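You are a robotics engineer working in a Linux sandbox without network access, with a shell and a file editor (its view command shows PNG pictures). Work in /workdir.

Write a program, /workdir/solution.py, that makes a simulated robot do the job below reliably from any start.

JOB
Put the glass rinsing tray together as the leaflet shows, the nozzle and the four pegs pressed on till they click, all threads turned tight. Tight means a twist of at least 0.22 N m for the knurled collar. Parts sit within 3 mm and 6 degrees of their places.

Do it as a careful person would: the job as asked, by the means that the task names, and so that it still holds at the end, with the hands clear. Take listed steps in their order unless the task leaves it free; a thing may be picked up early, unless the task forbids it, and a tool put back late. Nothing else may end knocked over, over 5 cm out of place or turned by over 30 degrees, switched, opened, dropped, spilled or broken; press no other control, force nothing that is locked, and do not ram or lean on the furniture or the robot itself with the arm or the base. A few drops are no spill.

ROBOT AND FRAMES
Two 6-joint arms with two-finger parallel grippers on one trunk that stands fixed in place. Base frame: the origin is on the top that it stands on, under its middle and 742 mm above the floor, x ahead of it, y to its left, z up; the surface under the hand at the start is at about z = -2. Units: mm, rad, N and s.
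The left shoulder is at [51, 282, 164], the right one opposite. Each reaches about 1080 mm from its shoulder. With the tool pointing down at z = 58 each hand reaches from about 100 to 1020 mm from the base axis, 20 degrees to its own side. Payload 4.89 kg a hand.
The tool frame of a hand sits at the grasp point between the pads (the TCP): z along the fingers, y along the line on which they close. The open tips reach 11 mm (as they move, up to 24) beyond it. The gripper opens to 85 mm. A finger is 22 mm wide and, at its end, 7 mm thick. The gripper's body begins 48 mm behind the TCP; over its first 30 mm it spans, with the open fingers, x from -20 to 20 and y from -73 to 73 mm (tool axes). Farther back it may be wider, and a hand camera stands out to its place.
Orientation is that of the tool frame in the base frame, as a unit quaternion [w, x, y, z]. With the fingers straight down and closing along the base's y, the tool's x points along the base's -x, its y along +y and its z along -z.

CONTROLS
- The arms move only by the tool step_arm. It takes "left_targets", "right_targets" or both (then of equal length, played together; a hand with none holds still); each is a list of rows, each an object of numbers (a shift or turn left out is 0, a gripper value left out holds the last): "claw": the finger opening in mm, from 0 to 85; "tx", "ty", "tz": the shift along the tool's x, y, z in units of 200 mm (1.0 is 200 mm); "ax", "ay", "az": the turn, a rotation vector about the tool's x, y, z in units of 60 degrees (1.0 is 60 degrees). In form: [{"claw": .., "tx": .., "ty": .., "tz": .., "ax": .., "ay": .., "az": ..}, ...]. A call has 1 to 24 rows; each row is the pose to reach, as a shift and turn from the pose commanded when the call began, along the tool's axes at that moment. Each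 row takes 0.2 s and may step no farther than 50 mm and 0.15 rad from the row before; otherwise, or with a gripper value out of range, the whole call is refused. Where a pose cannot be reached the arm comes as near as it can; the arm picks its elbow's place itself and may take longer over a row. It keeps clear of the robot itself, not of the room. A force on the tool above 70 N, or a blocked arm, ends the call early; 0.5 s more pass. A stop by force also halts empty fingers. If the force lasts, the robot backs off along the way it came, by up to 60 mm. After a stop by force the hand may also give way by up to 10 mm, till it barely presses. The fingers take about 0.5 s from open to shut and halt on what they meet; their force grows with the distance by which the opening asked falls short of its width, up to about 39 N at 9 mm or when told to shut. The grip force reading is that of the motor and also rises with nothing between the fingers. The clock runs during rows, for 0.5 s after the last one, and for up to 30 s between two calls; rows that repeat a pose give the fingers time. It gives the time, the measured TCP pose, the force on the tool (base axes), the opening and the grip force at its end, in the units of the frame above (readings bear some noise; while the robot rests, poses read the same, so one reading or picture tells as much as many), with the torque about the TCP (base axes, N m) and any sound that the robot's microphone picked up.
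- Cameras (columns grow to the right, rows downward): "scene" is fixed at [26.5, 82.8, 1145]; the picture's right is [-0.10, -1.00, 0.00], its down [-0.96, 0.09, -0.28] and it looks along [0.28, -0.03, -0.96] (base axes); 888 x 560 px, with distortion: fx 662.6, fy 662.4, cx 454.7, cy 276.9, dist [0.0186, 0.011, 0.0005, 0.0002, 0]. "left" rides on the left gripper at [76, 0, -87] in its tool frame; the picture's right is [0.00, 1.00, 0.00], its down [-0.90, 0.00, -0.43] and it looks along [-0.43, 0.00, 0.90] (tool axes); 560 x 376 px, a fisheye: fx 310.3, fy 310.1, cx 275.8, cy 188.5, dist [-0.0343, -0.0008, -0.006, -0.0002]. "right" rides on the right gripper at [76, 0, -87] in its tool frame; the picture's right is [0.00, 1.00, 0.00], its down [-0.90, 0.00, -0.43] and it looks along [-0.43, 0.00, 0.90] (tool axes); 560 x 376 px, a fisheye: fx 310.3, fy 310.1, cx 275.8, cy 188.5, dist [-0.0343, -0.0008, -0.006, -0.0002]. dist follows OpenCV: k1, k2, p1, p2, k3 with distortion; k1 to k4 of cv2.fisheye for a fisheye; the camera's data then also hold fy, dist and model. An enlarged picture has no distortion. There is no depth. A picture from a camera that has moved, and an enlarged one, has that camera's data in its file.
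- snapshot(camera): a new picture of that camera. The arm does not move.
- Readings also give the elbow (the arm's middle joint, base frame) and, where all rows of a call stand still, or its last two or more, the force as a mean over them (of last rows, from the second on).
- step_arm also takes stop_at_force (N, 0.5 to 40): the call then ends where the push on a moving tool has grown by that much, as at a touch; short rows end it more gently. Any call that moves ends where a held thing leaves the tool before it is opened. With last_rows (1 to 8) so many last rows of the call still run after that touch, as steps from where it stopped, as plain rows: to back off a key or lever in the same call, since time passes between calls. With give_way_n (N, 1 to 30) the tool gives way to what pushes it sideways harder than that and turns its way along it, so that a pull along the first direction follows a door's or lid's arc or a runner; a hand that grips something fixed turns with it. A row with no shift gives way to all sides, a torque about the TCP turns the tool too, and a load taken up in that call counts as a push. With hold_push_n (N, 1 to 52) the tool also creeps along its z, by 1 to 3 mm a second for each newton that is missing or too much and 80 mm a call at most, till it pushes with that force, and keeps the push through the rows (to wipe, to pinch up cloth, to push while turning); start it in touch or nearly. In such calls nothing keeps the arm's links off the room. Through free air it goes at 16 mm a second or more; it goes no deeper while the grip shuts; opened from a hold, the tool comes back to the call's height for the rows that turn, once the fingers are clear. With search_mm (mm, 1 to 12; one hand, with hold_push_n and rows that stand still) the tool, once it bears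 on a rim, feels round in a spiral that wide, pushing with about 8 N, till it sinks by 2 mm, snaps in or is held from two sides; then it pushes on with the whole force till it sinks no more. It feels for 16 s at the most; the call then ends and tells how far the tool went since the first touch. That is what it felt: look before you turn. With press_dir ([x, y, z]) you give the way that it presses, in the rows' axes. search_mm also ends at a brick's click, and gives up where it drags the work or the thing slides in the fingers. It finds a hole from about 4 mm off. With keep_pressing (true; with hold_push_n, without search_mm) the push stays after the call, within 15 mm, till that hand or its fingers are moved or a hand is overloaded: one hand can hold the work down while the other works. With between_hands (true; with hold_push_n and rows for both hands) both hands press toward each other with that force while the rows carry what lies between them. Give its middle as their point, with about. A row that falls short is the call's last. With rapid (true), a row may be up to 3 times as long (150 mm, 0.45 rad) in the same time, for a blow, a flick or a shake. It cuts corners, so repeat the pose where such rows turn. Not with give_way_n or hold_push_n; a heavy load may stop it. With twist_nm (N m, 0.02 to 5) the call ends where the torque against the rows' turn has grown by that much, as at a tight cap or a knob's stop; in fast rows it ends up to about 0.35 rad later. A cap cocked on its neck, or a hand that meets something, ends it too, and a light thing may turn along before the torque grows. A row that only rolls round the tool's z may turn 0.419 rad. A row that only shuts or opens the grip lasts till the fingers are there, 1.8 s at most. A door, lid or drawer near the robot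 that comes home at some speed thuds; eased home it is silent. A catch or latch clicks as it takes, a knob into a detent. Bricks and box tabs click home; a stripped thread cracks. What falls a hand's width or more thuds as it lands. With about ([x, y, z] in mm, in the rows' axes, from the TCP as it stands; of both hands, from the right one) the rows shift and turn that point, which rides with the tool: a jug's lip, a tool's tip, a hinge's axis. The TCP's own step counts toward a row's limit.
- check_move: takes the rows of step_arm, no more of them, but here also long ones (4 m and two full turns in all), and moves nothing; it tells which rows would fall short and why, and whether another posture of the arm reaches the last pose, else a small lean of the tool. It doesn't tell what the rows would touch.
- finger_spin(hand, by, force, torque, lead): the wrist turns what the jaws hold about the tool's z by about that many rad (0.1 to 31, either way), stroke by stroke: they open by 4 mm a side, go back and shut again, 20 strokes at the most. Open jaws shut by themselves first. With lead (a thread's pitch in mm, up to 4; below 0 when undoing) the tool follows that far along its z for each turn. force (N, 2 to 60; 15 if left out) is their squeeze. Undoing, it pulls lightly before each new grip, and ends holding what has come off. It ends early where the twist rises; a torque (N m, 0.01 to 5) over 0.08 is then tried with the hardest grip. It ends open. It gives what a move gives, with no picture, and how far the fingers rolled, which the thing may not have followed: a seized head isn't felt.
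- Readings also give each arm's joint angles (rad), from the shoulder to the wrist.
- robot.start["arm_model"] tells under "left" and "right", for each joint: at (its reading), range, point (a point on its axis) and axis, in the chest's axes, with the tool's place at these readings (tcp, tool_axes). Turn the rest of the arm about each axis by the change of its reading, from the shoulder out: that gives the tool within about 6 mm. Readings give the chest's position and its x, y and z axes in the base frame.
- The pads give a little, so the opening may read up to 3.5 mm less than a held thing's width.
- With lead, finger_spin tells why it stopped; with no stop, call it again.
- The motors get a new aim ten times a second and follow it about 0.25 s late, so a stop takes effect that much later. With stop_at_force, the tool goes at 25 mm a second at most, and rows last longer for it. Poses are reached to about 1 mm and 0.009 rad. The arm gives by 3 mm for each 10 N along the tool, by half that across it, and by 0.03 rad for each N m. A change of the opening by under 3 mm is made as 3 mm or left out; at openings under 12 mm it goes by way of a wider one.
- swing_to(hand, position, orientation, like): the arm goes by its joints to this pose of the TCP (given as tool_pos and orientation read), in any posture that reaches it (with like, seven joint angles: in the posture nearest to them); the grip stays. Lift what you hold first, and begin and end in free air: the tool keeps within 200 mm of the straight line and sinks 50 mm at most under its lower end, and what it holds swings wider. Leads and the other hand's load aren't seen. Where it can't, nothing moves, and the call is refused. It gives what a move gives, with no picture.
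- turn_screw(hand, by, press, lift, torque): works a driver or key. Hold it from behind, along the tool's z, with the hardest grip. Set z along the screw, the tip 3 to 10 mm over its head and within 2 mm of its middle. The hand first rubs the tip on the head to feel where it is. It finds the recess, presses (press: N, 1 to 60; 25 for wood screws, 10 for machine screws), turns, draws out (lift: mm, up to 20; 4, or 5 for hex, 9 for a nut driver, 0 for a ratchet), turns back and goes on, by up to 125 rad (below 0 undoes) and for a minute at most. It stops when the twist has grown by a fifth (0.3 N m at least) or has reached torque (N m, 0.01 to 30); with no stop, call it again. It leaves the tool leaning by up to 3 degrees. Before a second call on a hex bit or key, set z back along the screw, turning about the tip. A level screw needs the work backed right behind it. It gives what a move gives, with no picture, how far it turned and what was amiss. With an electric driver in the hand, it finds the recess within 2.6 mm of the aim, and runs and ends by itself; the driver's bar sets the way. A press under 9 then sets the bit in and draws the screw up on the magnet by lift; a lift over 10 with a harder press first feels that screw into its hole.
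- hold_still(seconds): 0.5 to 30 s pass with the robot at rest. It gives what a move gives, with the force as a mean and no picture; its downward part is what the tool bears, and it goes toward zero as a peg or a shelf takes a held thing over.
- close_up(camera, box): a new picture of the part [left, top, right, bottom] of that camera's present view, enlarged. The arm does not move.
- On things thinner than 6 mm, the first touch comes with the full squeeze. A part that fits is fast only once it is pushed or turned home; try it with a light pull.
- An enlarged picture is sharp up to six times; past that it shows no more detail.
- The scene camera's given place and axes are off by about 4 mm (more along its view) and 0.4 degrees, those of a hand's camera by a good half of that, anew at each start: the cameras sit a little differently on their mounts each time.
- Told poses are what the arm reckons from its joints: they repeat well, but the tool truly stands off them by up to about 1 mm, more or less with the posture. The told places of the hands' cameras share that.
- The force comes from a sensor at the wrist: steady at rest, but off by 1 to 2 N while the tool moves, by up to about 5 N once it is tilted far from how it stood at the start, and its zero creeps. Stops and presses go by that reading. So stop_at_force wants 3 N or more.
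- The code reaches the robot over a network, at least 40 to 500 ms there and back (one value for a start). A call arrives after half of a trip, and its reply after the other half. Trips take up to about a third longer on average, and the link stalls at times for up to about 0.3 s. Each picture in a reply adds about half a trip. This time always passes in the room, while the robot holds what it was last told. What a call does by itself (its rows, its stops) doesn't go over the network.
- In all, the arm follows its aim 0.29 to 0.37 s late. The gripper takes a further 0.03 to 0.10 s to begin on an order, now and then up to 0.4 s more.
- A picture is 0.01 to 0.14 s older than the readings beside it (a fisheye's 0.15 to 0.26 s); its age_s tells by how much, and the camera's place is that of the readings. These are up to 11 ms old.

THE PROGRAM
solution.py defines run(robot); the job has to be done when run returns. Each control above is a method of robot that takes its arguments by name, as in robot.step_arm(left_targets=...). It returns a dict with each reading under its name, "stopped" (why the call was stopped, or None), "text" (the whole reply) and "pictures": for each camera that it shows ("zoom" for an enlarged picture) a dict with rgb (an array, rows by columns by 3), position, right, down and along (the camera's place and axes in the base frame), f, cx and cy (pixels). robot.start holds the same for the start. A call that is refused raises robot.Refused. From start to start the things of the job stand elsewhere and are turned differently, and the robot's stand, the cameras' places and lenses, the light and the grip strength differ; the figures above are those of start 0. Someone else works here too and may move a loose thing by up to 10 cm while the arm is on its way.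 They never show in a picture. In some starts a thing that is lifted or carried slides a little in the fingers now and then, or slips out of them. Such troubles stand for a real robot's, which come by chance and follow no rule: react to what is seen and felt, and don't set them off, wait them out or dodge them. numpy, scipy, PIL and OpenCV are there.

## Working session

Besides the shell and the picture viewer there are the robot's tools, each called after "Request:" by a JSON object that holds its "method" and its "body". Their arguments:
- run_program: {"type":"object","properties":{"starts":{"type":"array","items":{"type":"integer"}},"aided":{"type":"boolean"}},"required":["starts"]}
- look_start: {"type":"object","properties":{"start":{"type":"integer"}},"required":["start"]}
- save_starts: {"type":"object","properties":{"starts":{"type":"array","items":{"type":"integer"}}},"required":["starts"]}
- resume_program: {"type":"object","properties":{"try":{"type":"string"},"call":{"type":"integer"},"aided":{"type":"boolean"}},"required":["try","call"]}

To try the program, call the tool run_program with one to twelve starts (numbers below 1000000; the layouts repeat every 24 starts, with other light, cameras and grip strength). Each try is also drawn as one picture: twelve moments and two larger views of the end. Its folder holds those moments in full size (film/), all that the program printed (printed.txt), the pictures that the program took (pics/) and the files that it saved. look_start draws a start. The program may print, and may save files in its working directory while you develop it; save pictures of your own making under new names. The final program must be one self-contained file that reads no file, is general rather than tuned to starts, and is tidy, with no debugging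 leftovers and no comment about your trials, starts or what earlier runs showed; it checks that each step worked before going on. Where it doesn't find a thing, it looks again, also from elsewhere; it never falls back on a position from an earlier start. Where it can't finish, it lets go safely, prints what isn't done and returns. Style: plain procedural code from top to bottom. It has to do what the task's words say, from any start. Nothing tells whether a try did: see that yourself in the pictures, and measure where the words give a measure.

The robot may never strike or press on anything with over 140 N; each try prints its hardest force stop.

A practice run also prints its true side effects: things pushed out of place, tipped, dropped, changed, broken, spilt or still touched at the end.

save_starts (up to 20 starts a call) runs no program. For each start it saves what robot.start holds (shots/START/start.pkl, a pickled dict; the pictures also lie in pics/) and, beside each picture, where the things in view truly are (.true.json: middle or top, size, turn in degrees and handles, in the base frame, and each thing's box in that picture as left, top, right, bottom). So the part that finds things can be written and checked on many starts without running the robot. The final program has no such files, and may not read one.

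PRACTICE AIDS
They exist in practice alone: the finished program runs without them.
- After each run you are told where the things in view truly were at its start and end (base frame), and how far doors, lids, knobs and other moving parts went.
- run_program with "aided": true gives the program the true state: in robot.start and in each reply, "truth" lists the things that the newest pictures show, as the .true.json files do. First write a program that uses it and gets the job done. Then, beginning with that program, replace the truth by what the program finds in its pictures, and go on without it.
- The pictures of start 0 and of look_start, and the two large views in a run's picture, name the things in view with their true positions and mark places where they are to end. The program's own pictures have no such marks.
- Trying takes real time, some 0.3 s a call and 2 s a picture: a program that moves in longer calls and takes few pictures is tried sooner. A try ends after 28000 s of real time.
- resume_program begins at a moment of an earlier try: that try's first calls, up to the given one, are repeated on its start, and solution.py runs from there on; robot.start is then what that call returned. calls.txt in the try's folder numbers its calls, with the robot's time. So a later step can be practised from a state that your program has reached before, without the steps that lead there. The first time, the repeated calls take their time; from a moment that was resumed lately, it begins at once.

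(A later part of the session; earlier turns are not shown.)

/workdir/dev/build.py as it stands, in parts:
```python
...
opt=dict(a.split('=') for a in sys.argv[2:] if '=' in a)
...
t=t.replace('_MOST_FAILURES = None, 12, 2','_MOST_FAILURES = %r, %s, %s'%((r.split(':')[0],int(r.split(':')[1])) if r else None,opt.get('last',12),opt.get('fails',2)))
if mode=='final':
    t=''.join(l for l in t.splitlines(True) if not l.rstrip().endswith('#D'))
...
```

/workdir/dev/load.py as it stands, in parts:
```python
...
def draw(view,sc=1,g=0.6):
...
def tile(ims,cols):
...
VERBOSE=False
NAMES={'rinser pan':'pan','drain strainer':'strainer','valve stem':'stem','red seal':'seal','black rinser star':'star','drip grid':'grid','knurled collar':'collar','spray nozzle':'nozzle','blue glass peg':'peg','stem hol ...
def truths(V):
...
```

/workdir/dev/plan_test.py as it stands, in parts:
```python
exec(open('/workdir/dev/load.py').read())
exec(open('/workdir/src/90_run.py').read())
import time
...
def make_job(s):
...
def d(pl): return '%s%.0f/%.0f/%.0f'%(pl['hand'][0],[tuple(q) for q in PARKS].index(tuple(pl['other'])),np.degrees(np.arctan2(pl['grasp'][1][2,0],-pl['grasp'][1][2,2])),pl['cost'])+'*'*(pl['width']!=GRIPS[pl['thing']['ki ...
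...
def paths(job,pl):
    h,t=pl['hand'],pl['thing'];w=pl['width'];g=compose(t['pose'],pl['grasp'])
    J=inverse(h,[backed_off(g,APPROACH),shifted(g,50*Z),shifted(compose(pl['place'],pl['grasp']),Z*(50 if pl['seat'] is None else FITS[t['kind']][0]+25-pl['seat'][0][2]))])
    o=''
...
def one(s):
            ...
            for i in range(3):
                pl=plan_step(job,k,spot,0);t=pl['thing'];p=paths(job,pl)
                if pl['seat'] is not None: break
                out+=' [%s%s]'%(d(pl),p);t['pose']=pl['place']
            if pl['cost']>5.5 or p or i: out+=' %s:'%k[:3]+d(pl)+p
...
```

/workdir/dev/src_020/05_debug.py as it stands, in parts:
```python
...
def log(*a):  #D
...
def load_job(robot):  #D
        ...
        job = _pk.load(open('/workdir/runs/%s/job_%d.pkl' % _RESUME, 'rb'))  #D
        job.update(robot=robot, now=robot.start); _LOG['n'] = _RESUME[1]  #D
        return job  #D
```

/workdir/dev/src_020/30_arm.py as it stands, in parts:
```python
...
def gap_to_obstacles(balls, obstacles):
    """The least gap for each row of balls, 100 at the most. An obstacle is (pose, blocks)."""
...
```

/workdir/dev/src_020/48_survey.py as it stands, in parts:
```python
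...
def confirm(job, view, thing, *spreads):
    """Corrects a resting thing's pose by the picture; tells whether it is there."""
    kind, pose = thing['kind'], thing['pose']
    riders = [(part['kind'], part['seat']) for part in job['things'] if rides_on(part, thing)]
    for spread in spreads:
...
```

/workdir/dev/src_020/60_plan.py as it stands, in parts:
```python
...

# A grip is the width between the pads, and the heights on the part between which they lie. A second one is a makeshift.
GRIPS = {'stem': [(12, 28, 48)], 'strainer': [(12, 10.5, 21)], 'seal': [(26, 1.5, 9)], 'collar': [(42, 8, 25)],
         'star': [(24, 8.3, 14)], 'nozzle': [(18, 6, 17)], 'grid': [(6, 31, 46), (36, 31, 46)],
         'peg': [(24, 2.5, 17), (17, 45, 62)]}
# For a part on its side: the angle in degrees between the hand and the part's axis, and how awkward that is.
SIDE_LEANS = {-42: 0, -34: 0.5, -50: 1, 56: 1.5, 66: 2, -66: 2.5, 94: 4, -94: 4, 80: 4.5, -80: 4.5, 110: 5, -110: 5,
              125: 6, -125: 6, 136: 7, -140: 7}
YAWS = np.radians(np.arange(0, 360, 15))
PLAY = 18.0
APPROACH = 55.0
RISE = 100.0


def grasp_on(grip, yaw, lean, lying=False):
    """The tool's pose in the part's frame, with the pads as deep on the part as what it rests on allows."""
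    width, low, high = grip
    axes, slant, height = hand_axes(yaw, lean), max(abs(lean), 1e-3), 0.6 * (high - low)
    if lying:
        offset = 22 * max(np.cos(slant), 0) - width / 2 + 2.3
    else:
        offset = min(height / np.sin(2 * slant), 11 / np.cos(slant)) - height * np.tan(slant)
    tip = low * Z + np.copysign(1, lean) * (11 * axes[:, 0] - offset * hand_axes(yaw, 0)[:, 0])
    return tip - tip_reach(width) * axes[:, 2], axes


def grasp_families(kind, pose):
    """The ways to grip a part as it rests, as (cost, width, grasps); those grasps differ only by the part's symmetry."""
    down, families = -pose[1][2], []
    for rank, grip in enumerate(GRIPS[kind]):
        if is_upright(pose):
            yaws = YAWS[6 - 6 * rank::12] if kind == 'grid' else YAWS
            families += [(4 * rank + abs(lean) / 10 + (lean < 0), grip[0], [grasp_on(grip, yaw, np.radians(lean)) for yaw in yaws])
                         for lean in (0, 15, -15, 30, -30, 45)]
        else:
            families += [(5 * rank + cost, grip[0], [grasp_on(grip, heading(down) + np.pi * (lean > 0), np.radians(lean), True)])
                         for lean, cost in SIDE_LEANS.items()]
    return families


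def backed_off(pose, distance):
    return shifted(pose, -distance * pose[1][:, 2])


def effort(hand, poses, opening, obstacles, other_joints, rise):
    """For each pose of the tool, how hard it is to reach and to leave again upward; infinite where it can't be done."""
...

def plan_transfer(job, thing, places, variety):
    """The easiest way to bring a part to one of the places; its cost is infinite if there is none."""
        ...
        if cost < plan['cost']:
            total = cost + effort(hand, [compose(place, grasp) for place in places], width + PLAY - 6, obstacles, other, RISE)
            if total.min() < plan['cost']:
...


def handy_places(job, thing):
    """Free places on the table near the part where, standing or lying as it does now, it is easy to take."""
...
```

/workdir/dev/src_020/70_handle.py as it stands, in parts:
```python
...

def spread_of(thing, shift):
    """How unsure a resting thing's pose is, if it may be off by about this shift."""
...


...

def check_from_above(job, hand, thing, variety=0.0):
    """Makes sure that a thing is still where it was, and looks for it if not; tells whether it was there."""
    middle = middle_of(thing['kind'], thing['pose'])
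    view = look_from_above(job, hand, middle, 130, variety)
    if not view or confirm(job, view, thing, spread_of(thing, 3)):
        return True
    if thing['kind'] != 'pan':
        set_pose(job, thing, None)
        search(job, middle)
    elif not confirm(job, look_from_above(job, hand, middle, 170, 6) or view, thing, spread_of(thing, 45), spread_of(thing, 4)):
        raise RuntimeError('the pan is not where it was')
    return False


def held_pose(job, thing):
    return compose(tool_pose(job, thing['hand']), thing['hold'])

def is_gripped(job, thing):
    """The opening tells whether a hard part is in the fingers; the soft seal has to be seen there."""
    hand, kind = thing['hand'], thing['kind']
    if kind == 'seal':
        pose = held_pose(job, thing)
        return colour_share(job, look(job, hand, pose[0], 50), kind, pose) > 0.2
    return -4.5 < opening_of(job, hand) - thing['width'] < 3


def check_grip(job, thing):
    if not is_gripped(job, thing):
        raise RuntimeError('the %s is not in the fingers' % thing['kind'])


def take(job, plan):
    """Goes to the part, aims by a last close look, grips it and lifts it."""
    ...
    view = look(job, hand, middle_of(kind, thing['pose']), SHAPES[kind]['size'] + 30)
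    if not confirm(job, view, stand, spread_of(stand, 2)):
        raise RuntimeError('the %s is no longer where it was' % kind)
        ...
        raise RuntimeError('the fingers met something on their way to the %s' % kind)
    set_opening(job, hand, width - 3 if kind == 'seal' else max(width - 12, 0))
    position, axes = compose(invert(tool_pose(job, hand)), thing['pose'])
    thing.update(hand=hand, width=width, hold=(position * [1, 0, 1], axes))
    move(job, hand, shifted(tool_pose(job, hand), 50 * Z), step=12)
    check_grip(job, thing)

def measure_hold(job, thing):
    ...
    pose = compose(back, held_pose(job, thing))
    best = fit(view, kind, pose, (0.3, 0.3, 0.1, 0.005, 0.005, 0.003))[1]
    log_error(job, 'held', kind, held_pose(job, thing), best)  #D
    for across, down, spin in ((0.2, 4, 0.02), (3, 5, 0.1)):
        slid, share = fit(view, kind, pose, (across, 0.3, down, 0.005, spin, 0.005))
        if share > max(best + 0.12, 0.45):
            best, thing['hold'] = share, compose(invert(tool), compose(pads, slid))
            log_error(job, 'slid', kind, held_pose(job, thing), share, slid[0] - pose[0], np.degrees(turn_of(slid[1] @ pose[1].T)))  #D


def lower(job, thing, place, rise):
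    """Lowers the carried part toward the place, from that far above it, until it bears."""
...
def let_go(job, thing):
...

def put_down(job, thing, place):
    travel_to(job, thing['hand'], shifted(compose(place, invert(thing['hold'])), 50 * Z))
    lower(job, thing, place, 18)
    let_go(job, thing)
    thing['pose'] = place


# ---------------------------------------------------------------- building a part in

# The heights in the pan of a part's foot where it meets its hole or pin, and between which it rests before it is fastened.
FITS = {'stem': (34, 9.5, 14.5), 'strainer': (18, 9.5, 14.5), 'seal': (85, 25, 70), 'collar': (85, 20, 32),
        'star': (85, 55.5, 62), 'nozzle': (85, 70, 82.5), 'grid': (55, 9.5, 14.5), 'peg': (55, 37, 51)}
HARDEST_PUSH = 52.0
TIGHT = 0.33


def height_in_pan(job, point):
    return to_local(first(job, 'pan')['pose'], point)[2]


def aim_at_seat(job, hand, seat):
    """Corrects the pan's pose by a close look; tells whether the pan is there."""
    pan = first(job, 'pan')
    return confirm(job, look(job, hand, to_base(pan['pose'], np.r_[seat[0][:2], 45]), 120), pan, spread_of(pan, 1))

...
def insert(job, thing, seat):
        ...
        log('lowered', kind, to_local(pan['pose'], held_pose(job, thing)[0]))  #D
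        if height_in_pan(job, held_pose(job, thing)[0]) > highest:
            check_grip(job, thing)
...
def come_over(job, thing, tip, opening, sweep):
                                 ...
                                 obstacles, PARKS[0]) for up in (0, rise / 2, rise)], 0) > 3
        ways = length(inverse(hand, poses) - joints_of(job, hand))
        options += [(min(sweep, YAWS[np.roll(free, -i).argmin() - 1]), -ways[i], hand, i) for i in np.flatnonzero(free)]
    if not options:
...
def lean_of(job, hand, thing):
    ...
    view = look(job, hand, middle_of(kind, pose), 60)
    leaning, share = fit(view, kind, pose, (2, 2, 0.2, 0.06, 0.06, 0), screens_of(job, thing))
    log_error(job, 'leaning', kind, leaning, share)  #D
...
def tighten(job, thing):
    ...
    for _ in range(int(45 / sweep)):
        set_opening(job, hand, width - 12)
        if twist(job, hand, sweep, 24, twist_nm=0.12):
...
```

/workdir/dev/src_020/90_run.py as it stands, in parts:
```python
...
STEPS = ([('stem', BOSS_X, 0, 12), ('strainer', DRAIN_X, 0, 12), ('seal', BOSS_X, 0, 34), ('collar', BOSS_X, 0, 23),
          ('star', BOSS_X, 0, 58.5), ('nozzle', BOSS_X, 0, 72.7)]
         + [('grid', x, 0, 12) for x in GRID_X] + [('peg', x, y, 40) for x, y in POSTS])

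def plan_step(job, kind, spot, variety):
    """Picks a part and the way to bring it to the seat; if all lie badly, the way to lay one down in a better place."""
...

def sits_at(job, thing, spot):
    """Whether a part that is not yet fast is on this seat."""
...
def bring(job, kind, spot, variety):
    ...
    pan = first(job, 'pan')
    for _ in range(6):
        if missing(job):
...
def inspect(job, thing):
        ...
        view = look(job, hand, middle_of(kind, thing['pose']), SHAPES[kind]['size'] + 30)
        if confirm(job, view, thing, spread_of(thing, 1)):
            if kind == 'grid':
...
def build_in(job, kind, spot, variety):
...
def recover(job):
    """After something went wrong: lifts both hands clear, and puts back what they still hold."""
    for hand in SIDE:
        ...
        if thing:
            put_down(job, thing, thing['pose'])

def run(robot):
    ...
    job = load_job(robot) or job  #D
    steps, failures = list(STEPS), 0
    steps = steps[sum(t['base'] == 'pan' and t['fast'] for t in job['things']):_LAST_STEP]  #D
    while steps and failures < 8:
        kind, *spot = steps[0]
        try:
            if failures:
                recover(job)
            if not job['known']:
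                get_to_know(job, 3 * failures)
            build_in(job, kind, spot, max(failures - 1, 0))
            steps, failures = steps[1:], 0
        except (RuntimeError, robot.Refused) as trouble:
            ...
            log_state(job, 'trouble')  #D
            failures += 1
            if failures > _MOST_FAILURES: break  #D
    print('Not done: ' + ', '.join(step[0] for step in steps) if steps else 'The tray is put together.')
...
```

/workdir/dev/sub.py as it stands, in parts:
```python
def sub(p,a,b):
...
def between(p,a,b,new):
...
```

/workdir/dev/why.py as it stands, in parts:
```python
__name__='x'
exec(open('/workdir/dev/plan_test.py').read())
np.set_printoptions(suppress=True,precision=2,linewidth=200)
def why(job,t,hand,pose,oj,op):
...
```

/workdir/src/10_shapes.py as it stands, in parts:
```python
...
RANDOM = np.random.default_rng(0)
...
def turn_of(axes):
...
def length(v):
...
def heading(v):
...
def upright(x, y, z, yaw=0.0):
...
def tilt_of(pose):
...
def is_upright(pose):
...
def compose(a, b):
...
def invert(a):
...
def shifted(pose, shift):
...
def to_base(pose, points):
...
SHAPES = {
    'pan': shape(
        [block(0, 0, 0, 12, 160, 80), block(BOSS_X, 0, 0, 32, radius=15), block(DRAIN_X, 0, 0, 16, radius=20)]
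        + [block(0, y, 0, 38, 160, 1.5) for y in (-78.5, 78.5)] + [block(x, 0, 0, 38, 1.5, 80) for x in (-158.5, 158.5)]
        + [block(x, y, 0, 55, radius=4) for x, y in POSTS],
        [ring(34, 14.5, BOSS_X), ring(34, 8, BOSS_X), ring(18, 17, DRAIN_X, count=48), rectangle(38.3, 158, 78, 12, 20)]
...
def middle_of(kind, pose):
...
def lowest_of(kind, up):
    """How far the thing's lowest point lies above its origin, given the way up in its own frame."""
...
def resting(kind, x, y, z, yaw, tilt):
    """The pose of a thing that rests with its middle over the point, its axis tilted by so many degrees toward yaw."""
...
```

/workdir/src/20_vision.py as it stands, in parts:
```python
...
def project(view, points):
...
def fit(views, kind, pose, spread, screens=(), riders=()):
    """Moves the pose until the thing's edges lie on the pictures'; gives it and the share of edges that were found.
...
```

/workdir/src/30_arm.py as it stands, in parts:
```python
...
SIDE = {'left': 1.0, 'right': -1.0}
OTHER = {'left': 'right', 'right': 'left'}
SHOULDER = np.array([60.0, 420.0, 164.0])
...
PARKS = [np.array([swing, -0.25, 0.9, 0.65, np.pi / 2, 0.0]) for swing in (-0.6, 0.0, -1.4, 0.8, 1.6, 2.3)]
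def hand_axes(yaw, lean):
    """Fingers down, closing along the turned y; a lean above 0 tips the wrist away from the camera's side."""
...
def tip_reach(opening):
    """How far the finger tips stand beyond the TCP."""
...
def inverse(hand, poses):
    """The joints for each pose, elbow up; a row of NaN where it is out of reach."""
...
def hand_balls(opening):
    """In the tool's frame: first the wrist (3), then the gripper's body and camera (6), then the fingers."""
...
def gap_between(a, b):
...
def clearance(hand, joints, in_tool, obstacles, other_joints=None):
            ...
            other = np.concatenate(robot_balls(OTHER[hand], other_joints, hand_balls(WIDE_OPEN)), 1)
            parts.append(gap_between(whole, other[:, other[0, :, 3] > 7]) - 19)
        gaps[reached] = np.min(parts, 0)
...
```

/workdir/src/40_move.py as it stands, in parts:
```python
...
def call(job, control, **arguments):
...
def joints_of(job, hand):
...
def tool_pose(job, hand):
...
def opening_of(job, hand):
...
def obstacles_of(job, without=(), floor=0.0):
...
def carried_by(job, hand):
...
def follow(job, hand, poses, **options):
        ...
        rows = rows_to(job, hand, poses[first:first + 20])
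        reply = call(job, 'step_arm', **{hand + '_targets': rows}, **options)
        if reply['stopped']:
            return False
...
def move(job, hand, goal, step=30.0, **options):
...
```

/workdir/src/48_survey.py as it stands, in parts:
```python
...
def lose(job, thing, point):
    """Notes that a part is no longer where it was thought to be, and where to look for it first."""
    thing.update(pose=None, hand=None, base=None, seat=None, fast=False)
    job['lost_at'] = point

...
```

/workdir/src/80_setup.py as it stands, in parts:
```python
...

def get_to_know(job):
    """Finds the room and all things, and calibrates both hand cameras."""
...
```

```bash
cd /workdir && python3 - <<'E'
exec(open('dev/sub.py').read())
between('60_plan.py','# A grip is','def backed_off','''# A grip is the width between the pads, and the heights on the part between which they lie. A second one is a makeshift.
GRIPS = {'stem': [(12, 26, 48)], 'strainer': [(12, 10.5, 21), (30, 1.5, 8)], 'seal': [(26, 1.5, 8)], 'collar': [(42, 7, 25)],
         'star': [(24, 8.3, 14)], 'nozzle': [(18, 2.5, 17)], 'grid': [(6, 31, 46), (36, 31, 46)],
         'peg': [(24, 2.5, 17), (17, 45, 62)]}
# The angles in degrees between the hand and the axis of a part that stands or lies, and how awkward each is.
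LEANS = {0: 0, 15: 1.5, -15: 2.5, 30: 3, -30: 4, 45: 4.5}
SIDE_LEANS = {-42: 0, -34: 0.5, -50: 1, 56: 1.5, 66: 2, -66: 2.5, 94: 4, -94: 4, 80: 4.5, -80: 4.5, 110: 5, -110: 5,
              125: 6, -125: 6, 136: 7, -140: 7}
YAWS = np.radians(np.arange(0, 360, 15))
PLAY = 18.0
APPROACH = 55.0
RISE = 100.0
LOFT = 10.0


def grasp_on(kind, grip, lean, tilt):
    """The tool's pose in the part's frame that puts most of the pads on it; None if that is too little.

    The finger tips keep off what the part rests on now, with this tilt, and off what it will rest on.
    """
    width, low, high = grip
    axes, side = hand_axes(0, np.radians(lean)), np.copysign(1, lean) * X
    up = np.sin(np.radians(tilt)) * side + np.cos(np.radians(tilt)) * Z
    floors = [(Z, low)] * (abs(lean) < 70) + [(up, lowest_of(kind, up) + 2.3), (side, 2.3 - width / 2)] * (tilt > 0)
    tips = low * Z + np.mgrid[-20:20:0.5, 0:1, -10:30:0.5].reshape(3, -1).T
    for normal, height in floors:
        tips = tips[tips @ normal - 11 * abs(axes[:, 0] @ normal) > height - 0.1]
    touched = (np.outer(np.linspace(low, high, 12), Z) - tips[:, None]) @ axes
    cover = np.clip(np.minimum(11 - np.abs(touched[..., 0]), -touched[..., 2]), 0, 8).mean(1)
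    if cover.max(initial=0) < 0.6:
        return None
    return tips[np.argmax(cover - 0.01 * length(tips - Z * (low + high) / 2))] - tip_reach(width) * axes[:, 2], axes


def grasp_families(kind, pose):
    """The ways to grip a part as it rests, as (cost, width, grasps); those grasps differ only by the part's symmetry."""
    tilt, families = 0 if is_upright(pose) else float(tilt_of(pose)), []
    for (rank, grip), (lean, cost) in product(enumerate(GRIPS[kind]), (SIDE_LEANS if tilt else LEANS).items()):
        yaws = YAWS[6 - 6 * rank::12] if kind == 'grid' else YAWS
        if 0 < tilt < 150:
            yaws = [heading(pose[1][2]) + np.pi * (lean < 0)]
        grasp = grasp_on(kind, grip, lean, tilt)
        if grasp:
            families.append((5 * rank + cost, grip[0], [compose(upright(0, 0, 0, yaw), grasp) for yaw in yaws]))
    return families


def tool_at(place, grasp):
    """The tool's pose with the part at the place; one that is laid on its side is rolled so that the hand is above it."""
    roll = heading(-place[1][2]) - heading(grasp[1][:, 2]) if tilt_of(place) > 10 else 0
    return compose(compose(place, upright(0, 0, 0, roll)), grasp)


''')
sub('60_plan.py','def plan_transfer(job, thing, places, variety):','def plan_transfer(job, thing, places):')
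sub('60_plan.py','''    kind, pose = thing['kind'], thing['pose']
    obstacles, families''','''    kind, pose, variety = thing['kind'], thing['pose'], max(job['failures'] - 1, 0)
    obstacles, families''')
sub('60_plan.py','[compose(place, grasp) for place in places]','[tool_at(place, grasp) for place in places]')
between('60_plan.py','def handy_places',None,'''def handy_places(job, thing, tilt):
    """Places just over the table near the part where, with this tilt, it is easy to take."""
    kind, middle, obstacles = thing['kind'], middle_of(thing['kind'], thing['pose']), obstacles_of(job, [thing])
    spots = np.array([(x, y, job['table'] + LOFT, SHAPES[kind]['size'])
                      for x, y in product(range(150, 600, 40), range(-560, 561, 40))
                      if cv2.pointPolygonTest(job['table_corners'], (x, y), True) > 90
                      and length(SHOULDER[:2] - (x, abs(y))) > 220])
    spots = spots[gap_to_obstacles(spots[:, None], obstacles[1:]) > 20, :3]
    places = [resting(kind, *spot, yaw, tilt) for spot in spots[np.argsort(length(spots - middle))] for yaw in YAWS[::2]]
    _, width, grasps = grasp_families(kind, resting(kind, 0, 0, 0, 0, tilt))[0]
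    poses = [compose(place, grasps[0]) for place in places]
    costs = np.min([effort(hand, poses, width + PLAY + 16, obstacles, PARKS[0], RISE) for hand in SIDE], 0) if places else []
    return [places[i] for i in np.argsort(costs + np.linspace(0, 1.5, len(costs)))[:120] if np.isfinite(costs[i])]


def plan_detour(job, things):
    """The easiest way to lay one of the parts where it is better to take; one that is meant to stand is turned toward that."""
    kind, tilt = things[0]['kind'], tilt_of(things[0]['pose'])
    nearest = min(TILTS[kind], key=lambda rest: abs(rest - tilt))
    for goal in dict.fromkeys([nearest if TILTS[kind][0] else max(nearest - 90, 0), nearest]):
        plan = min((plan_transfer(job, thing, handy_places(job, thing, goal)) for thing in things), key=lambda plan: plan['cost'])
        if np.isfinite(plan['cost']):
            break
    return dict(plan, seat=None)
''')
sub('30_arm.py',"parts.append(gap_between(whole, other[:, other[0, :, 3] > 7]) - 19)","parts.append(gap_between(whole, other[:, other[0, :, 3] > 7]) - 38)")

# ---- handling
between('70_handle.py','def check_from_above','def held_pose','''def check_from_above(job, hand, thing, variety=0.0):
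    """Tells whether a thing is still where it was. If not, it counts as missing; the pan is found again at once."""
    middle = middle_of(thing['kind'], thing['pose'])
    views = look_from_above(job, hand, middle, 130, variety)
    if not views or confirm(job, views, thing, spread_of(thing, 3)):
        return True
    if thing['kind'] != 'pan':
        lose(job, thing, middle)
    elif not confirm(job, look_from_above(job, hand, middle, 170, 6) or views, thing, spread_of(thing, 45), spread_of(thing, 4)):
        raise RuntimeError('the pan is not where it was')
    return False


''')
sub('48_survey.py','''    thing.update(pose=None, hand=None, base=None, seat=None, fast=False)
''','''    thing.update(hand=None, base=None, seat=None, fast=False)
    set_pose(job, thing, None)
''')
sub('48_survey.py','Notes that a part is no longer','Notes that a thing is no longer')
between('70_handle.py','def is_gripped','def take','''def is_gripped(job, thing):
    """The opening tells whether a hard part is in the fingers; the soft seal has to be seen there."""
    hand, kind = thing['hand'], thing['kind']
    if kind == 'seal':
        pose = held_pose(job, thing)
        return colour_share(job, [look(job, hand, pose[0], 50)], kind, pose) > 0.2
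    return opening_of(job, hand) > max(thing['width'] - SQUEEZE, 0) + 2


def check_grip(job, thing):
    if not is_gripped(job, thing) or thing['kind'] != 'seal' and abs(opening_of(job, thing['hand']) - thing['width']) > 2.8:
        raise RuntimeError('the %s has slipped' % thing['kind'])


''')
sub('70_handle.py','def spread_of','''SQUEEZE, SOFT_SQUEEZE = 12.0, 4.0


def spread_of''')
sub('70_handle.py',"if not confirm(job, view, stand, spread_of(stand, 2)):","if not confirm(job, [view], stand, spread_of(stand, 2)):")
sub('70_handle.py',"width - 3 if kind == 'seal' else max(width - 12, 0))","max(width - (SOFT_SQUEEZE if kind == 'seal' else SQUEEZE), 0))")
sub('70_handle.py',"best = fit(view, kind,","best = fit([view], kind,")
sub('70_handle.py',"slid, share = fit(view, kind,","slid, share = fit([view], kind,")
sub('70_handle.py','''np.degrees(turn_of(slid[1] @ pose[1].T)))  #D
''','''np.degrees(turn_of(slid[1] @ pose[1].T)))  #D
    if best < 0.36 and job['failures'] < 3:
        raise RuntimeError('the %s has slid too far in the fingers' % kind)
''')
between('70_handle.py','def put_down','# ---------------------------------------------------------------- building','''def put_down(job, thing, place):
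    """Lays the carried part on the table under the place; it may settle or roll, so it has to be found anew."""
    goal = tool_at(place, invert(thing['hold']))
    travel_to(job, thing['hand'], shifted(goal, 45 * Z))
    lower(job, thing, shifted(compose(goal, thing['hold']), -LOFT * Z), 35)
    let_go(job, thing)
    lose(job, thing, middle_of(thing['kind'], place))


def lay_aside(job, thing):
    hand, grasp = thing['hand'], invert(thing['hold'])
    for tilt in sorted(TILTS[thing['kind']], key=lambda tilt: abs(tilt - tilt_of(thing['pose']))):
        places = handy_places(job, thing, tilt) + [shifted(thing['pose'], LOFT * Z)]
        costs = effort(hand, [tool_at(place, grasp) for place in places], thing['width'] + PLAY, obstacles_of(job),
                       joints_of(job, OTHER[hand]), RISE)
        if np.isfinite(costs.min()):
            break
    ranks = np.arange(len(places)) / 40 + job['failures'] * RANDOM.random(len(places))
    put_down(job, thing, places[np.argmin(costs + ranks)])


''')
sub('70_handle.py',"return confirm(job, look(job, hand, to_base(pan['pose'], np.r_[seat[0][:2], 45]), 120), pan,","return confirm(job, [look(job, hand, to_base(pan['pose'], np.r_[seat[0][:2], 45]), 120)], pan,")
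sub('70_handle.py',"""'collar': (85, 20, 32),
        'star': (85, 55.5, 62), 'nozzle': (85, 70, 82.5), 'grid': (55, 9.5, 14.5), 'peg': (55, 37, 51)}""","""'collar': (85, 20, 33),
        'star': (85, 55.5, 62.5), 'nozzle': (85, 70, 82.8), 'grid': (55, 9.5, 15), 'peg': (55, 37, 48.3)}""")
sub('70_handle.py',"'stem': (34, 9.5, 14.5), 'strainer': (18, 9.5, 14.5)","'stem': (34, 9.5, 15), 'strainer': (18, 9.5, 15)")
sub('70_handle.py',"held_pose(job, thing)[0]) > highest:","held_pose(job, thing)[0]) > highest - 1.3:")
sub('70_handle.py',"        ways = length(inverse(hand, poses) - joints_of(job, hand))\n","        ways = length(inverse(hand, poses) - joints_of(job, hand)) + 2 * job['failures'] * RANDOM.random(len(poses))\n")
sub('70_handle.py',"leaning, share = fit(view,","leaning, share = fit([view],")
sub('70_handle.py',"set_opening(job, hand, width - 12)","set_opening(job, hand, width - SQUEEZE)")
# ---- run
between('90_run.py','def plan_step','def sits_at','''def plan_step(job, kind, spot):
    """Picks a part and the way to bring it to the seat; if all lie badly, the way to lay one down better."""
    pan = first(job, 'pan')
    loose = [thing for thing in job['things'] if thing['kind'] == kind and thing['base'] != 'pan']
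    fallen = [thing for thing in loose if thing['askew'] or not (TILTS[kind][0] or is_upright(thing['pose']))][:1]
    places = [compose(pan['pose'], upright(*spot, yaw)) for yaw in YAWS[::{'grid': 12, 'star': 4}.get(kind, 1)]]
    plan = min((plan_transfer(job, thing, places) for thing in fallen or loose), key=lambda plan: plan['cost'])
    awkward = plan['cost'] > (7 + job['failures'] if kind == 'peg' else 30) or plan['width'] != GRIPS[kind][0][0]
    if fallen or awkward:
        detour = plan_detour(job, fallen or loose)
        if np.isfinite(detour['cost']):
            return detour
    if np.isinf(plan['cost']):
        lose(job, (fallen or loose)[0], (fallen or loose)[0]['pose'][0])
        raise RuntimeError('no hand can bring the %s' % kind)
    return dict(plan, seat=compose(invert(pan['pose']), plan['place']))


''')
t=open('src/90_run.py').read()
t=t.replace(', spot, variety)',', spot)').replace("build_in(job, kind, spot, max(failures - 1, 0))","build_in(job, kind, spot)").replace("get_to_know(job, 3 * failures)","get_to_know(job)")
t=t.replace("steps, failures = list(STEPS), 0","steps = list(STEPS)").replace("and failures < 8","and job['failures'] < 8").replace("if failures:","if job['failures']:").replace("steps, failures = steps[1:], 0","steps, job['failures'] = steps[1:], 0").replace("failures += 1","job['failures'] += 1").replace("if failures > _M","if job['failures'] > _M")
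open('src/90_run.py','w').write(t)
sub('05_debug.py',"job.update(robot=robot, now=robot.start);","job.update(robot=robot, now=robot.start, failures=0);")
sub('/workdir/dev/plan_test.py',"plan_step(job,k,spot,0)","plan_step(job,k,spot)")
sub('/workdir/dev/plan_test.py',"    return job\n","    job['failures']=0\n    return job\ndef lose(*a): pass\n")
sub('/workdir/dev/plan_test.py',"t['pose']=pl['place']","t['pose']=shifted(pl['place'],-LOFT*Z)")
sub('/workdir/dev/plan_test.py',"shifted(compose(pl['place'],pl['grasp']),","shifted(tool_at(pl['place'],pl['grasp']),")
E
cat > /tmp/g.py <<'E'
exec(open('/workdir/dev/load.py').read())
new=grasp_on
old={};old.update(globals());exec(open('/workdir/dev/src_020/60_plan.py').read(),old)
for k in GRIPS:
    for gi,g in enumerate(GRIPS[k]):
        for tilt in TILTS[k]:
            o='%s %s t%d:'%(k,g,tilt)
            for L in (SIDE_LEANS if tilt else LEANS):
                if L<0 and -L in (SIDE_LEANS if tilt else LEANS) or abs(tilt-abs(L))>62: continue
                n=new(k,g,L,tilt)
                if n is None: o+=' %d:-'%L; continue
                tip=n[0]+tip_reach(g[0])*n[1][:,2]
                o+=' %d:(%.1f %.1f)'%(L,tip[0]*np.copysign(1,L),tip[2])
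                if k=='peg' or tilt==0 and gi==0 and k in('star','grid','seal'):
                    p=old['grasp_on'](g,0,np.radians(L),tilt>0);tip=p[0]+tip_reach(g[0])*p[1][:,2];o+='[%.1f %.1f]'%(tip[0]*np.copysign(1,L),tip[2])
            print(o)
E
python3 /tmp/g.py; OMP_NUM_THREADS=1 python3 dev/plan_test.py
```

```text
stem (12, 26, 48) t90: -42:- -34:- -50:- 56:- 66:- 94:(-3.0 38.0) 80:(-1.5 37.5) 110:(0.0 36.5) 125:- 136:- -140:-
stem (12, 26, 48) t0: 0:(0.0 26.0) 15:(-5.5 29.0) 30:(-7.5 31.5) 45:(-8.0 34.0)
strainer (12, 10.5, 21) t0: 0:(0.0 10.5) 15:(-5.5 13.5) 30:(-7.5 16.0) 45:(-8.0 18.5)
strainer (12, 10.5, 21) t125: 66:- 94:(-3.0 11.5) 80:(-1.5 10.0) 110:(0.0 20.5) 125:(3.0 21.0) 136:(4.5 21.0) -140:(5.0 21.0)
strainer (12, 10.5, 21) t90: -42:- -34:- -50:- 56:- 66:- 94:(-3.0 18.5) 80:(-1.5 11.5) 110:(0.0 22.0) 125:(3.0 21.0) 136:(4.5 21.0) -140:(5.0 21.0)
strainer (30, 1.5, 8) t0: 0:(0.0 1.5) 15:(-7.5 4.5) 30:(-8.5 7.0) 45:(-8.0 9.5)
strainer (30, 1.5, 8) t125: 66:- 94:(-8.0 4.0) 80:(-7.5 1.0) 110:(-8.5 8.0) 125:(-6.0 11.0) 136:(-4.5 12.5) -140:(-4.0 13.0)
strainer (30, 1.5, 8) t90: -42:- -34:- -50:(-5.5 10.0) 56:(-6.5 11.0) 66:(-6.5 11.5) 94:(-8.5 5.5) 80:(-8.5 3.5) 110:(-9.0 8.0) 125:(-6.0 11.0) 136:(-4.5 12.5) -140:(-4.0 13.0)
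seal (26, 1.5, 8) t0: 0:(0.0 1.5)[-0.0 1.5] 15:(-7.5 4.5)[-3.9 4.3] 30:(-8.5 7.0)[-7.3 7.0] 45:(-8.0 9.5)[-7.8 9.3]
seal (26, 1.5, 8) t90: -42:- -34:- -50:- 56:(-4.5 11.0) 66:(-6.0 11.5) 94:(-8.5 5.5) 80:(-8.5 3.5) 110:(-7.0 8.5) 125:(-4.0 11.0) 136:(-2.5 12.5) -140:(-2.0 13.0)
collar (42, 7, 25) t0: 0:(0.0 7.0) 15:(-5.5 10.0) 30:(-7.5 12.5) 45:(-8.0 15.0)
collar (42, 7, 25) t90: -42:(-8.0 14.5) -34:(-7.5 13.5) -50:(-7.5 15.5) 56:(-7.5 16.5) 66:(-8.0 17.0) 94:(-8.5 16.5) 80:(-8.5 15.0) 110:(-8.5 18.5) 125:(-8.5 21.5) 136:(-8.0 24.0) -140:(-8.0 25.0)
collar (42, 7, 25) t180: 125:(-7.5 13.5) 136:(-8.0 15.0) -140:(-8.0 15.5)
star (24, 8.3, 14) t0: 0:(0.0 8.3)[-0.0 8.3] 15:(-8.0 11.3)[-4.7 11.1] 30:(-8.5 13.8)[-7.6 13.8] 45:(-8.0 16.3)[-7.8 16.1]
nozzle (18, 2.5, 17) t0: 0:(0.0 2.5) 15:(-5.5 5.5) 30:(-7.5 8.0) 45:(-8.0 10.5)
nozzle (18, 2.5, 17) t90: -42:(1.5 10.0) -34:(2.5 9.0) -50:(0.5 11.0) 56:(-0.5 12.0) 66:(-2.0 12.5) 94:(-6.0 10.0) 80:(-4.5 9.0) 110:(-3.0 13.5) 125:(0.0 15.5) 136:(1.5 15.5) -140:(2.0 16.5)
nozzle (18, 2.5, 17) t180: 125:(0.0 9.5) 136:(1.5 11.0) -140:(2.0 11.5)
grid (6, 31, 46) t0: 0:(0.0 31.0)[-0.0 31.0] 15:(-5.5 34.0)[-1.6 33.8] 30:(-7.5 36.5)[-4.3 36.5] 45:(-8.0 39.0)[-7.8 38.8]
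grid (36, 31, 46) t0: 0:(0.0 31.0) 15:(-5.5 34.0) 30:(-7.5 36.5) 45:(-8.0 39.0)
peg (24, 2.5, 17) t94: -42:(-1.5 10.0)[-1.5 9.9] -34:(-0.5 9.0)[-0.6 8.7] -50:(-2.5 11.0)[-2.6 10.9] 56:(-3.0 12.0)[-3.5 11.6] 66:(-4.5 12.5)[-5.2 12.5] 94:(-8.5 10.5)[-8.9 13.5] 80:(-7.5 8.5)[-7.8 13.3] 110:(-6.0 12.0)[-5.9 12.8] 125:(-3.0 15.5)[-3.4 11.5] 136:(-1.5 18.0)[-1.8 10.1] -140:(-1.0 18.5)[-1.3 9.6]
peg (24, 2.5, 17) t0: 0:(0.0 2.5)[-0.0 2.5] 15:(-5.5 5.5)[-1.6 5.3] 30:(-7.5 8.0)[-4.5 8.0] 45:(-8.0 10.5)[-7.8 10.3]
peg (17, 45, 62) t94: -42:(2.0 52.5)[2.0 52.4] -34:(3.0 51.5)[2.9 51.2] -50:(1.0 53.5)[0.9 53.4] 56:(0.0 54.5)[-0.0 54.1] 66:(-1.5 55.0)[-1.7 55.0] 94:(-5.5 53.5)[-5.4 56.0] 80:(-4.0 53.0)[-4.3 55.8] 110:(-2.5 57.0)[-2.4 55.3] 125:(0.5 57.5)[0.1 54.0] 136:(2.0 57.5)[1.7 52.6] -140:(2.5 58.5)[2.2 52.1]
peg (17, 45, 62) t0: 0:(0.0 45.0)[-0.0 45.0] 15:(-5.5 48.0)[-2.0 47.8] 30:(-7.5 50.5)[-3.6 50.5] 45:(-8.0 53.0)[-7.8 52.8]
0 noz:l0/45/8 peg:r2/-50/7 13s
1 peg:r0/-50/6 [r0/136/12] peg:r0/-42/4 9s
2 ste:r0/30/6 peg:r0/66/6 [l1/66/6] peg:r0/-42/5 9s
3 col:r0/30/6 peg:l3/-42/6 [l1/66/7] peg:r0/-42/4 8s
4 sta:r0/-30/8 peg:l1/-50/6 [r0/-66/6] peg:r0/-42/3 [r0/-66/6] peg:r0/-42/4 13s
5 peg:l1/-50/6 4s
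6 sea:r0/30/8 peg:l0/66/6 [r0/94/8] peg:r0/-42/3 11s
7 peg:r0/56/6 peg:r0/66/6 [l2/-110/9] peg:r0/-42/4 10s
8 col:r0/30/6 peg:r0/66/6 peg:l1/66/7 peg:l1/66/7 5s
9 sea:r0/45/10 peg:r0/66/6 peg:l2/66/7 peg:r0/-66/6 5s
10 6s
11 [r0/-94/7] peg:r0/-42/4 20s
12 sta:r0/30/7 [l0/45/13*] gri:l0/0/4 [r0/-94/8] peg:r0/-42/3 16s
13 sea:l0/30/6 sta:l3/0/6 [r0/-42/4] peg:l0/-34/5 [r0/-94/7] peg:l0/-42/4 36s
14 sta:r0/30/7 peg:r0/-66/7 [r0/-66/6] peg:r0/-42/3 [r0/94/8] peg:r0/-42/4 20s
15 str:l0/45/9 col:r0/30/7 [r0/-50/5] peg:l0/-34/4 peg:r0/-66/6 [r0/110/9] peg:l0/-42/4 23s
16 peg:l1/56/6 [r0/94/8] peg:r0/-42/4 11s
17 peg:l1/66/7 peg:r0/-66/6 5s
18 [l3/56/7] peg:r0/-34/4 12s
19 [r0/110/9] peg:r0/-42/4 12s
20 [r0/136/10] peg:r0/-42/4 [r0/-66/12*] peg:r0/-42/3 13s
21 gri:l0/45/8 peg:r0/-66/6 [l3/56/7] peg:r0/-42/4 [r0/-42/8*] peg:r0/-42/3 13s
22 col:r0/30/7 peg:l0/66/6 [r0/-66/6] peg:r0/-42/4 [r0/-66/6] peg:r0/-42/3 13s
23 peg:r0/-50/6 peg:r0/66/7 [r0/136/11] peg:r0/-42/4 8s
```

```bash
cd /workdir && python3 - <<'E'
exec(open('dev/sub.py').read())
between('60_plan.py',"    cover = np.clip(","def grasp_families",'''    cover = np.clip(np.minimum(11 - np.abs(touched[..., 0]), -touched[..., 2]), 0, 8)
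    if cover.max(initial=0) < 2:
        return None
    tip = tips[np.argmax(cover.mean(1) - 0.01 * length(tips - Z * (low + high) / 2))]
    grasp = tip - tip_reach(width) * axes[:, 2], axes
    return grasp if gap_to_obstacles(hand_balls(width + 3)[None], [(invert(grasp), SHAPES[kind]['blocks'])]) > -1.5 else None


''')
sub('60_plan.py',"None if that is too little.","None if it can't be gripped so.")
sub('60_plan.py',"lowest_of(kind, up) + 2.3), (side, 2.3 - width / 2)","lowest_of(kind, up) + 2), (side, 2 - width / 2)")
between('90_run.py',"    fallen = [thing","def sits_at",'''    loose = [thing for thing in loose if thing['askew']][:1] or loose
    places = [compose(pan['pose'], upright(*spot, yaw)) for yaw in YAWS[::{'grid': 12, 'star': 4}.get(kind, 1)]]
    plan = min((plan_transfer(job, thing, places) for thing in loose), key=lambda plan: plan['cost'])
    toppled = TILTS[kind][0] == 0 and not is_upright(loose[0]['pose'])
    if toppled or plan['cost'] > (7 + job['failures'] if kind == 'peg' else 30) or plan['width'] != GRIPS[kind][0][0]:
        detour = plan_detour(job, loose)
        if np.isfinite(detour['cost']):
            return detour
    if np.isinf(plan['cost']):
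        lose(job, loose[0], loose[0]['pose'][0])
        raise RuntimeError('no hand can bring the %s' % kind)
    return dict(plan, seat=compose(invert(pan['pose']), plan['place']))


''')
sub('90_run.py',"for _ in range(6):","for _ in range(8):")
sub('90_run.py',"if confirm(job, view, thing,","if confirm(job, [view], thing,")
sub('90_run.py',"put_down(job, thing, thing['pose'])","lay_aside(job, thing)")
sub('90_run.py',"and puts back what they still hold","and lays down what they still hold")
open('src/05_debug.py','a').write('''import random as _rn  #D
_DROP = {'rows': None, 'p': 0.0, 'kinds': '', 'done': set()}  #D
def arm_drop(job, thing):  #D
    step = sum(t['fast'] for t in job['things'])  #D
    _DROP['rows'] = None  #D
    if step not in _DROP['done'] and (not _DROP['kinds'] or thing['kind'] in _DROP['kinds']):  #D
        _DROP['done'].add(step)  #D
        if _rn.random() < _DROP['p']:  #D
            _DROP['rows'] = int(2 + _rn.expovariate(1 / 12))  #D
def dropped(job, hand, rows, options):  #D
    thing = carried_by(job, hand)  #D
    if not thing or _DROP['rows'] is None:  #D
        return False  #D
    k = _DROP['rows']  #D
    _DROP['rows'] = k - len(rows) if k >= len(rows) else None  #D
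    if k >= len(rows):  #D
        return False  #D
    call(job, 'step_arm', **{hand + '_targets': rows[:k] + [dict(r, claw=thing['width'] + 6.0) for r in rows[k:k + 3]]}, **options)  #D
    set_opening(job, hand, max(thing['width'] - (4 if thing['kind'] == 'seal' else 12), 0))  #D
    log('TEST DROP', thing['kind'], held_pose(job, thing))  #D
    return True  #D
''')
sub('40_move.py',"""        reply = call(job, 'step_arm', **{hand + '_targets': rows}, **options)
""","""        if dropped(job, hand, rows, options): return False  #D
        reply = call(job, 'step_arm', **{hand + '_targets': rows}, **options)
""")
sub('70_handle.py',"""    move(job, hand, shifted(tool_pose(job, hand), 50 * Z), step=12)
""","""    arm_drop(job, thing)  #D
    move(job, hand, shifted(tool_pose(job, hand), 50 * Z), step=12)
""")
sub('/workdir/dev/build.py',"if mode=='final':","""t=t.replace("'p': 0.0, 'kinds': ''","'p': %s, 'kinds': %r"%(opt.get('drop',0.0),opt.get('kinds','')))
if mode=='final':""")
t=open('dev/ov.py').read().replace('fit(v,','fit([v],');open('dev/ov.py','w').write(t)
E
grep -E 'confirm peg|held peg' runs/020_start48/log.txt | cut -c1-30 | head -4; python3 dev/ov.py 020 0.9 48:93:peg 48:92:peg 48:100:peg
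```

```text
[478 v92 887s] confirm peg [36
[482 v93 891s] confirm peg [36
[491 v95 904s] held peg [298.3
[520 v99 944s] confirm peg [55
```

View /workdir/v/a.png

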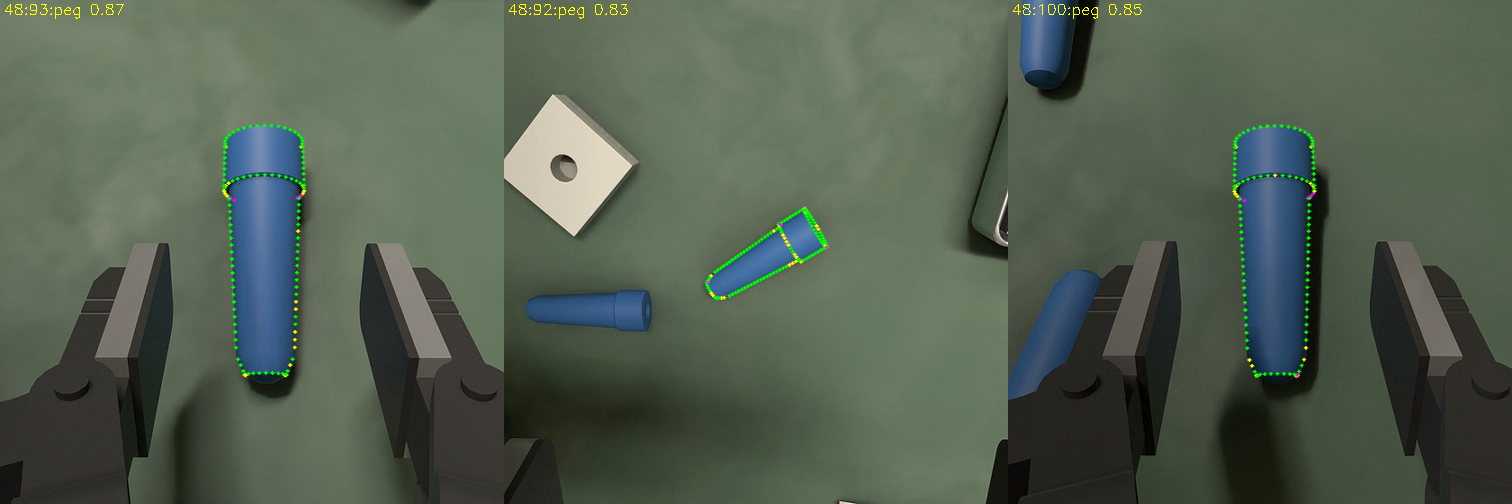

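```bash
cd /workdir && ls runs/020_start69/*.pkl runs/020_start68/*.pkl | xargs -n1 basename | tr '\n' ' '; cat > /tmp/t.py <<'E'
exec(open('/workdir/dev/why.py').read())
V=views('/workdir/runs/020_start69')
job=pickle.load(open('/workdir/runs/020_start69/job_425.pkl','rb'));job['failures']=0
t=first(job,'nozzle');t.update(pose=None,hand=None)
for vs in ([85],[85,87,88],[87,88]):
    t0=time.time();F=sightings(job,[V[i] for i in vs],t,True)
    print(len(F),time.time()-t0,[(round(tilt_of(s['pose'])),s['askew'],round(s['merit'],2)) for s in sorted(F,key=lambda s:-s['merit'])[:6]])
t['pose']=max(F,key=lambda s:s['merit'])['pose']
for k,tilt in (('nozzle',180),('nozzle',90),('collar',180),('collar',90),('strainer',125),('strainer',90),('seal',90),('stem',90),('stem',0)):
    job=make_job(45);t=first(job,k);t.update(base=None,seat=None)
    spot=[s for s in STEPS if s[0]==k][0][1:]
    for yaw in (0,2,4):
        t['pose']=resting(k,421,230,job['table'],yaw,tilt);o='';t0=time.time()
        for i in range(4):
            try: pl=plan_step(job,k,spot)
            except RuntimeError: o+=' NONE';break
            o+=' %s->%d'%(d(pl),tilt_of(pl['place']))+paths(job,pl)
            if pl['seat'] is not None: break
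            t['pose']=shifted(pl['place'],-LOFT*Z)
            if is_upright(t['pose']): t['pose']=upright(*t['pose'][0][:2],job['table'])
        print(k,tilt,yaw,o,'%.0fs'%(time.time()-t0))
E
OMP_NUM_THREADS=1 python3 /tmp/t.py
```

```text
job_115.pkl job_167.pkl job_244.pkl job_325.pkl job_353.pkl views.pkl job_116.pkl job_147.pkl job_178.pkl job_196.pkl job_257.pkl job_270.pkl job_370.pkl job_376.pkl job_408.pkl job_425.pkl job_471.pkl job_509.pkl job_513.pkl views.pkl 180 7.462814092636108 [(0, False, np.float64(0.75)), (180, False, np.float64(0.73)), (90, False, np.float64(0.57)), (94, True, np.float64(0.48)), (93, True, np.float64(0.45)), (92, True, np.float64(0.45))]
51 4.390767812728882 [(0, False, np.float64(0.61)), (180, False, np.float64(0.61)), (0, False, np.float64(0.61)), (180, False, np.float64(0.61)), (180, False, np.float64(0.61)), (0, False, np.float64(0.58))]
34 1.948479413986206 [(180, False, np.float64(0.66)), (180, False, np.float64(0.64)), (0, False, np.float64(0.61)), (0, False, np.float64(0.59)), (90, False, np.float64(0.44)), (90, False, np.float64(0.38))]
nozzle 180 0  l0/-125/9->89 l0/-42/4->0 l0/0/3->0 6s
nozzle 180 2  l0/-125/9->89 l0/-42/4->0 l0/0/3->0 6s
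nozzle 180 4  l0/-125/9->89 l0/-42/4->0 l0/0/3->0 6s
nozzle 90 0  l0/-66/5->89 l0/-50/5->0 l0/0/3->0 8s
nozzle 90 2  r0/-50/5->0 l0/0/3->0 3s
nozzle 90 4  l0/-42/4->0 l0/0/3->0 2s
collar 180 0  r0/-140/11->89 l0/-42/3->0 l0/0/3->0 5s
collar 180 2  r0/136/11->89 l0/-42/4->0 l0/0/3->0 5s
collar 180 4  r0/-140/11->89 l0/-42/3->0 l0/0/3->0 5s
collar 90 0  l0/-66/5->89 l0/-50/4->0 l0/0/3->0 8s
collar 90 2  NONE 3s
collar 90 4  l0/-42/4->0 l0/0/3->0 2s
strainer 125 0  l0/-94/12*->125 l0/94/13*->35 r0/0/3->0 8s
strainer 125 2  NONE 3s
strainer 125 4  r0/94/13*->34 r0/0/3->0 3s
strainer 90 0  r0/-110/8->89 l0/-42/9*->0 r0/0/3->0 9s
strainer 90 2  l0/110/8->89 l0/66/11*->0 r0/0/3->0 8s
strainer 90 4  l0/-42/9*->0 r0/0/3->0 2s
seal 90 0  l0/-66/6->89 l0/66/6->0 l0/0/3->0 9s
seal 90 2  NONE 4s
seal 90 4  r0/56/5->0 l0/0/3->0 2s
stem 90 0  l0/-66/6->0 0s
stem 90 2  l0/56/6->0 0s
stem 90 4  l0/-42/4->0 0s
stem 0 0  l0/0/3->0 0s
stem 0 2  l0/0/3->0 0s
stem 0 4  l0/0/3->0 0s
```

```bash
cd /workdir && cat > /tmp/t.py <<'E'
exec(open('/workdir/dev/why.py').read())
V=views('/workdir/runs/020_start69')
ims=[]
for i in (84,88):
    v=V[i];t=[t for t in v['truth'] if t['name']=='spray nozzle'][0]
    for tilt in (0,180):
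        p=resting('nozzle',*t['centre'][:2],v['table'],0,tilt)
        p,s=fit([v],'nozzle',p,(2,2,0,0,0,0));p,s=fit([v],'nozzle',p,(.2,.2,0,0,0,0))
        im=draw(v,2.2,0.8);c=(project(v,middle_of('nozzle',p))*2.2).astype(int);im=im[c[1]-190:c[1]+190,c[0]-170:c[0]+170].copy()
        cv2.putText(im,'%d %.2f'%(tilt,s),(3,14),0,.5,(0,255,255));ims.append(im)
cv2.imwrite('v/a.png',tile(ims,4))
job=make_job(45)
for t in job['things']: print(t['kind'],np.round(middle_of(t['kind'],t['pose'])[:2]),end=' ')
E
OMP_NUM_THREADS=1 python3 /tmp/t.py
```

```text
pan [256.  44.] holder [ 386. -331.] stem [ 386. -331.] strainer [339. 435.] seal [ 302. -207.] collar [ 507. -230.] star [ 162. -246.] nozzle [455. 245.] grid [342. 321.] grid [197. 355.] peg [ 185. -359.] peg [ 448. -132.] peg [422. -37.] peg [ 327. -433.] 
```

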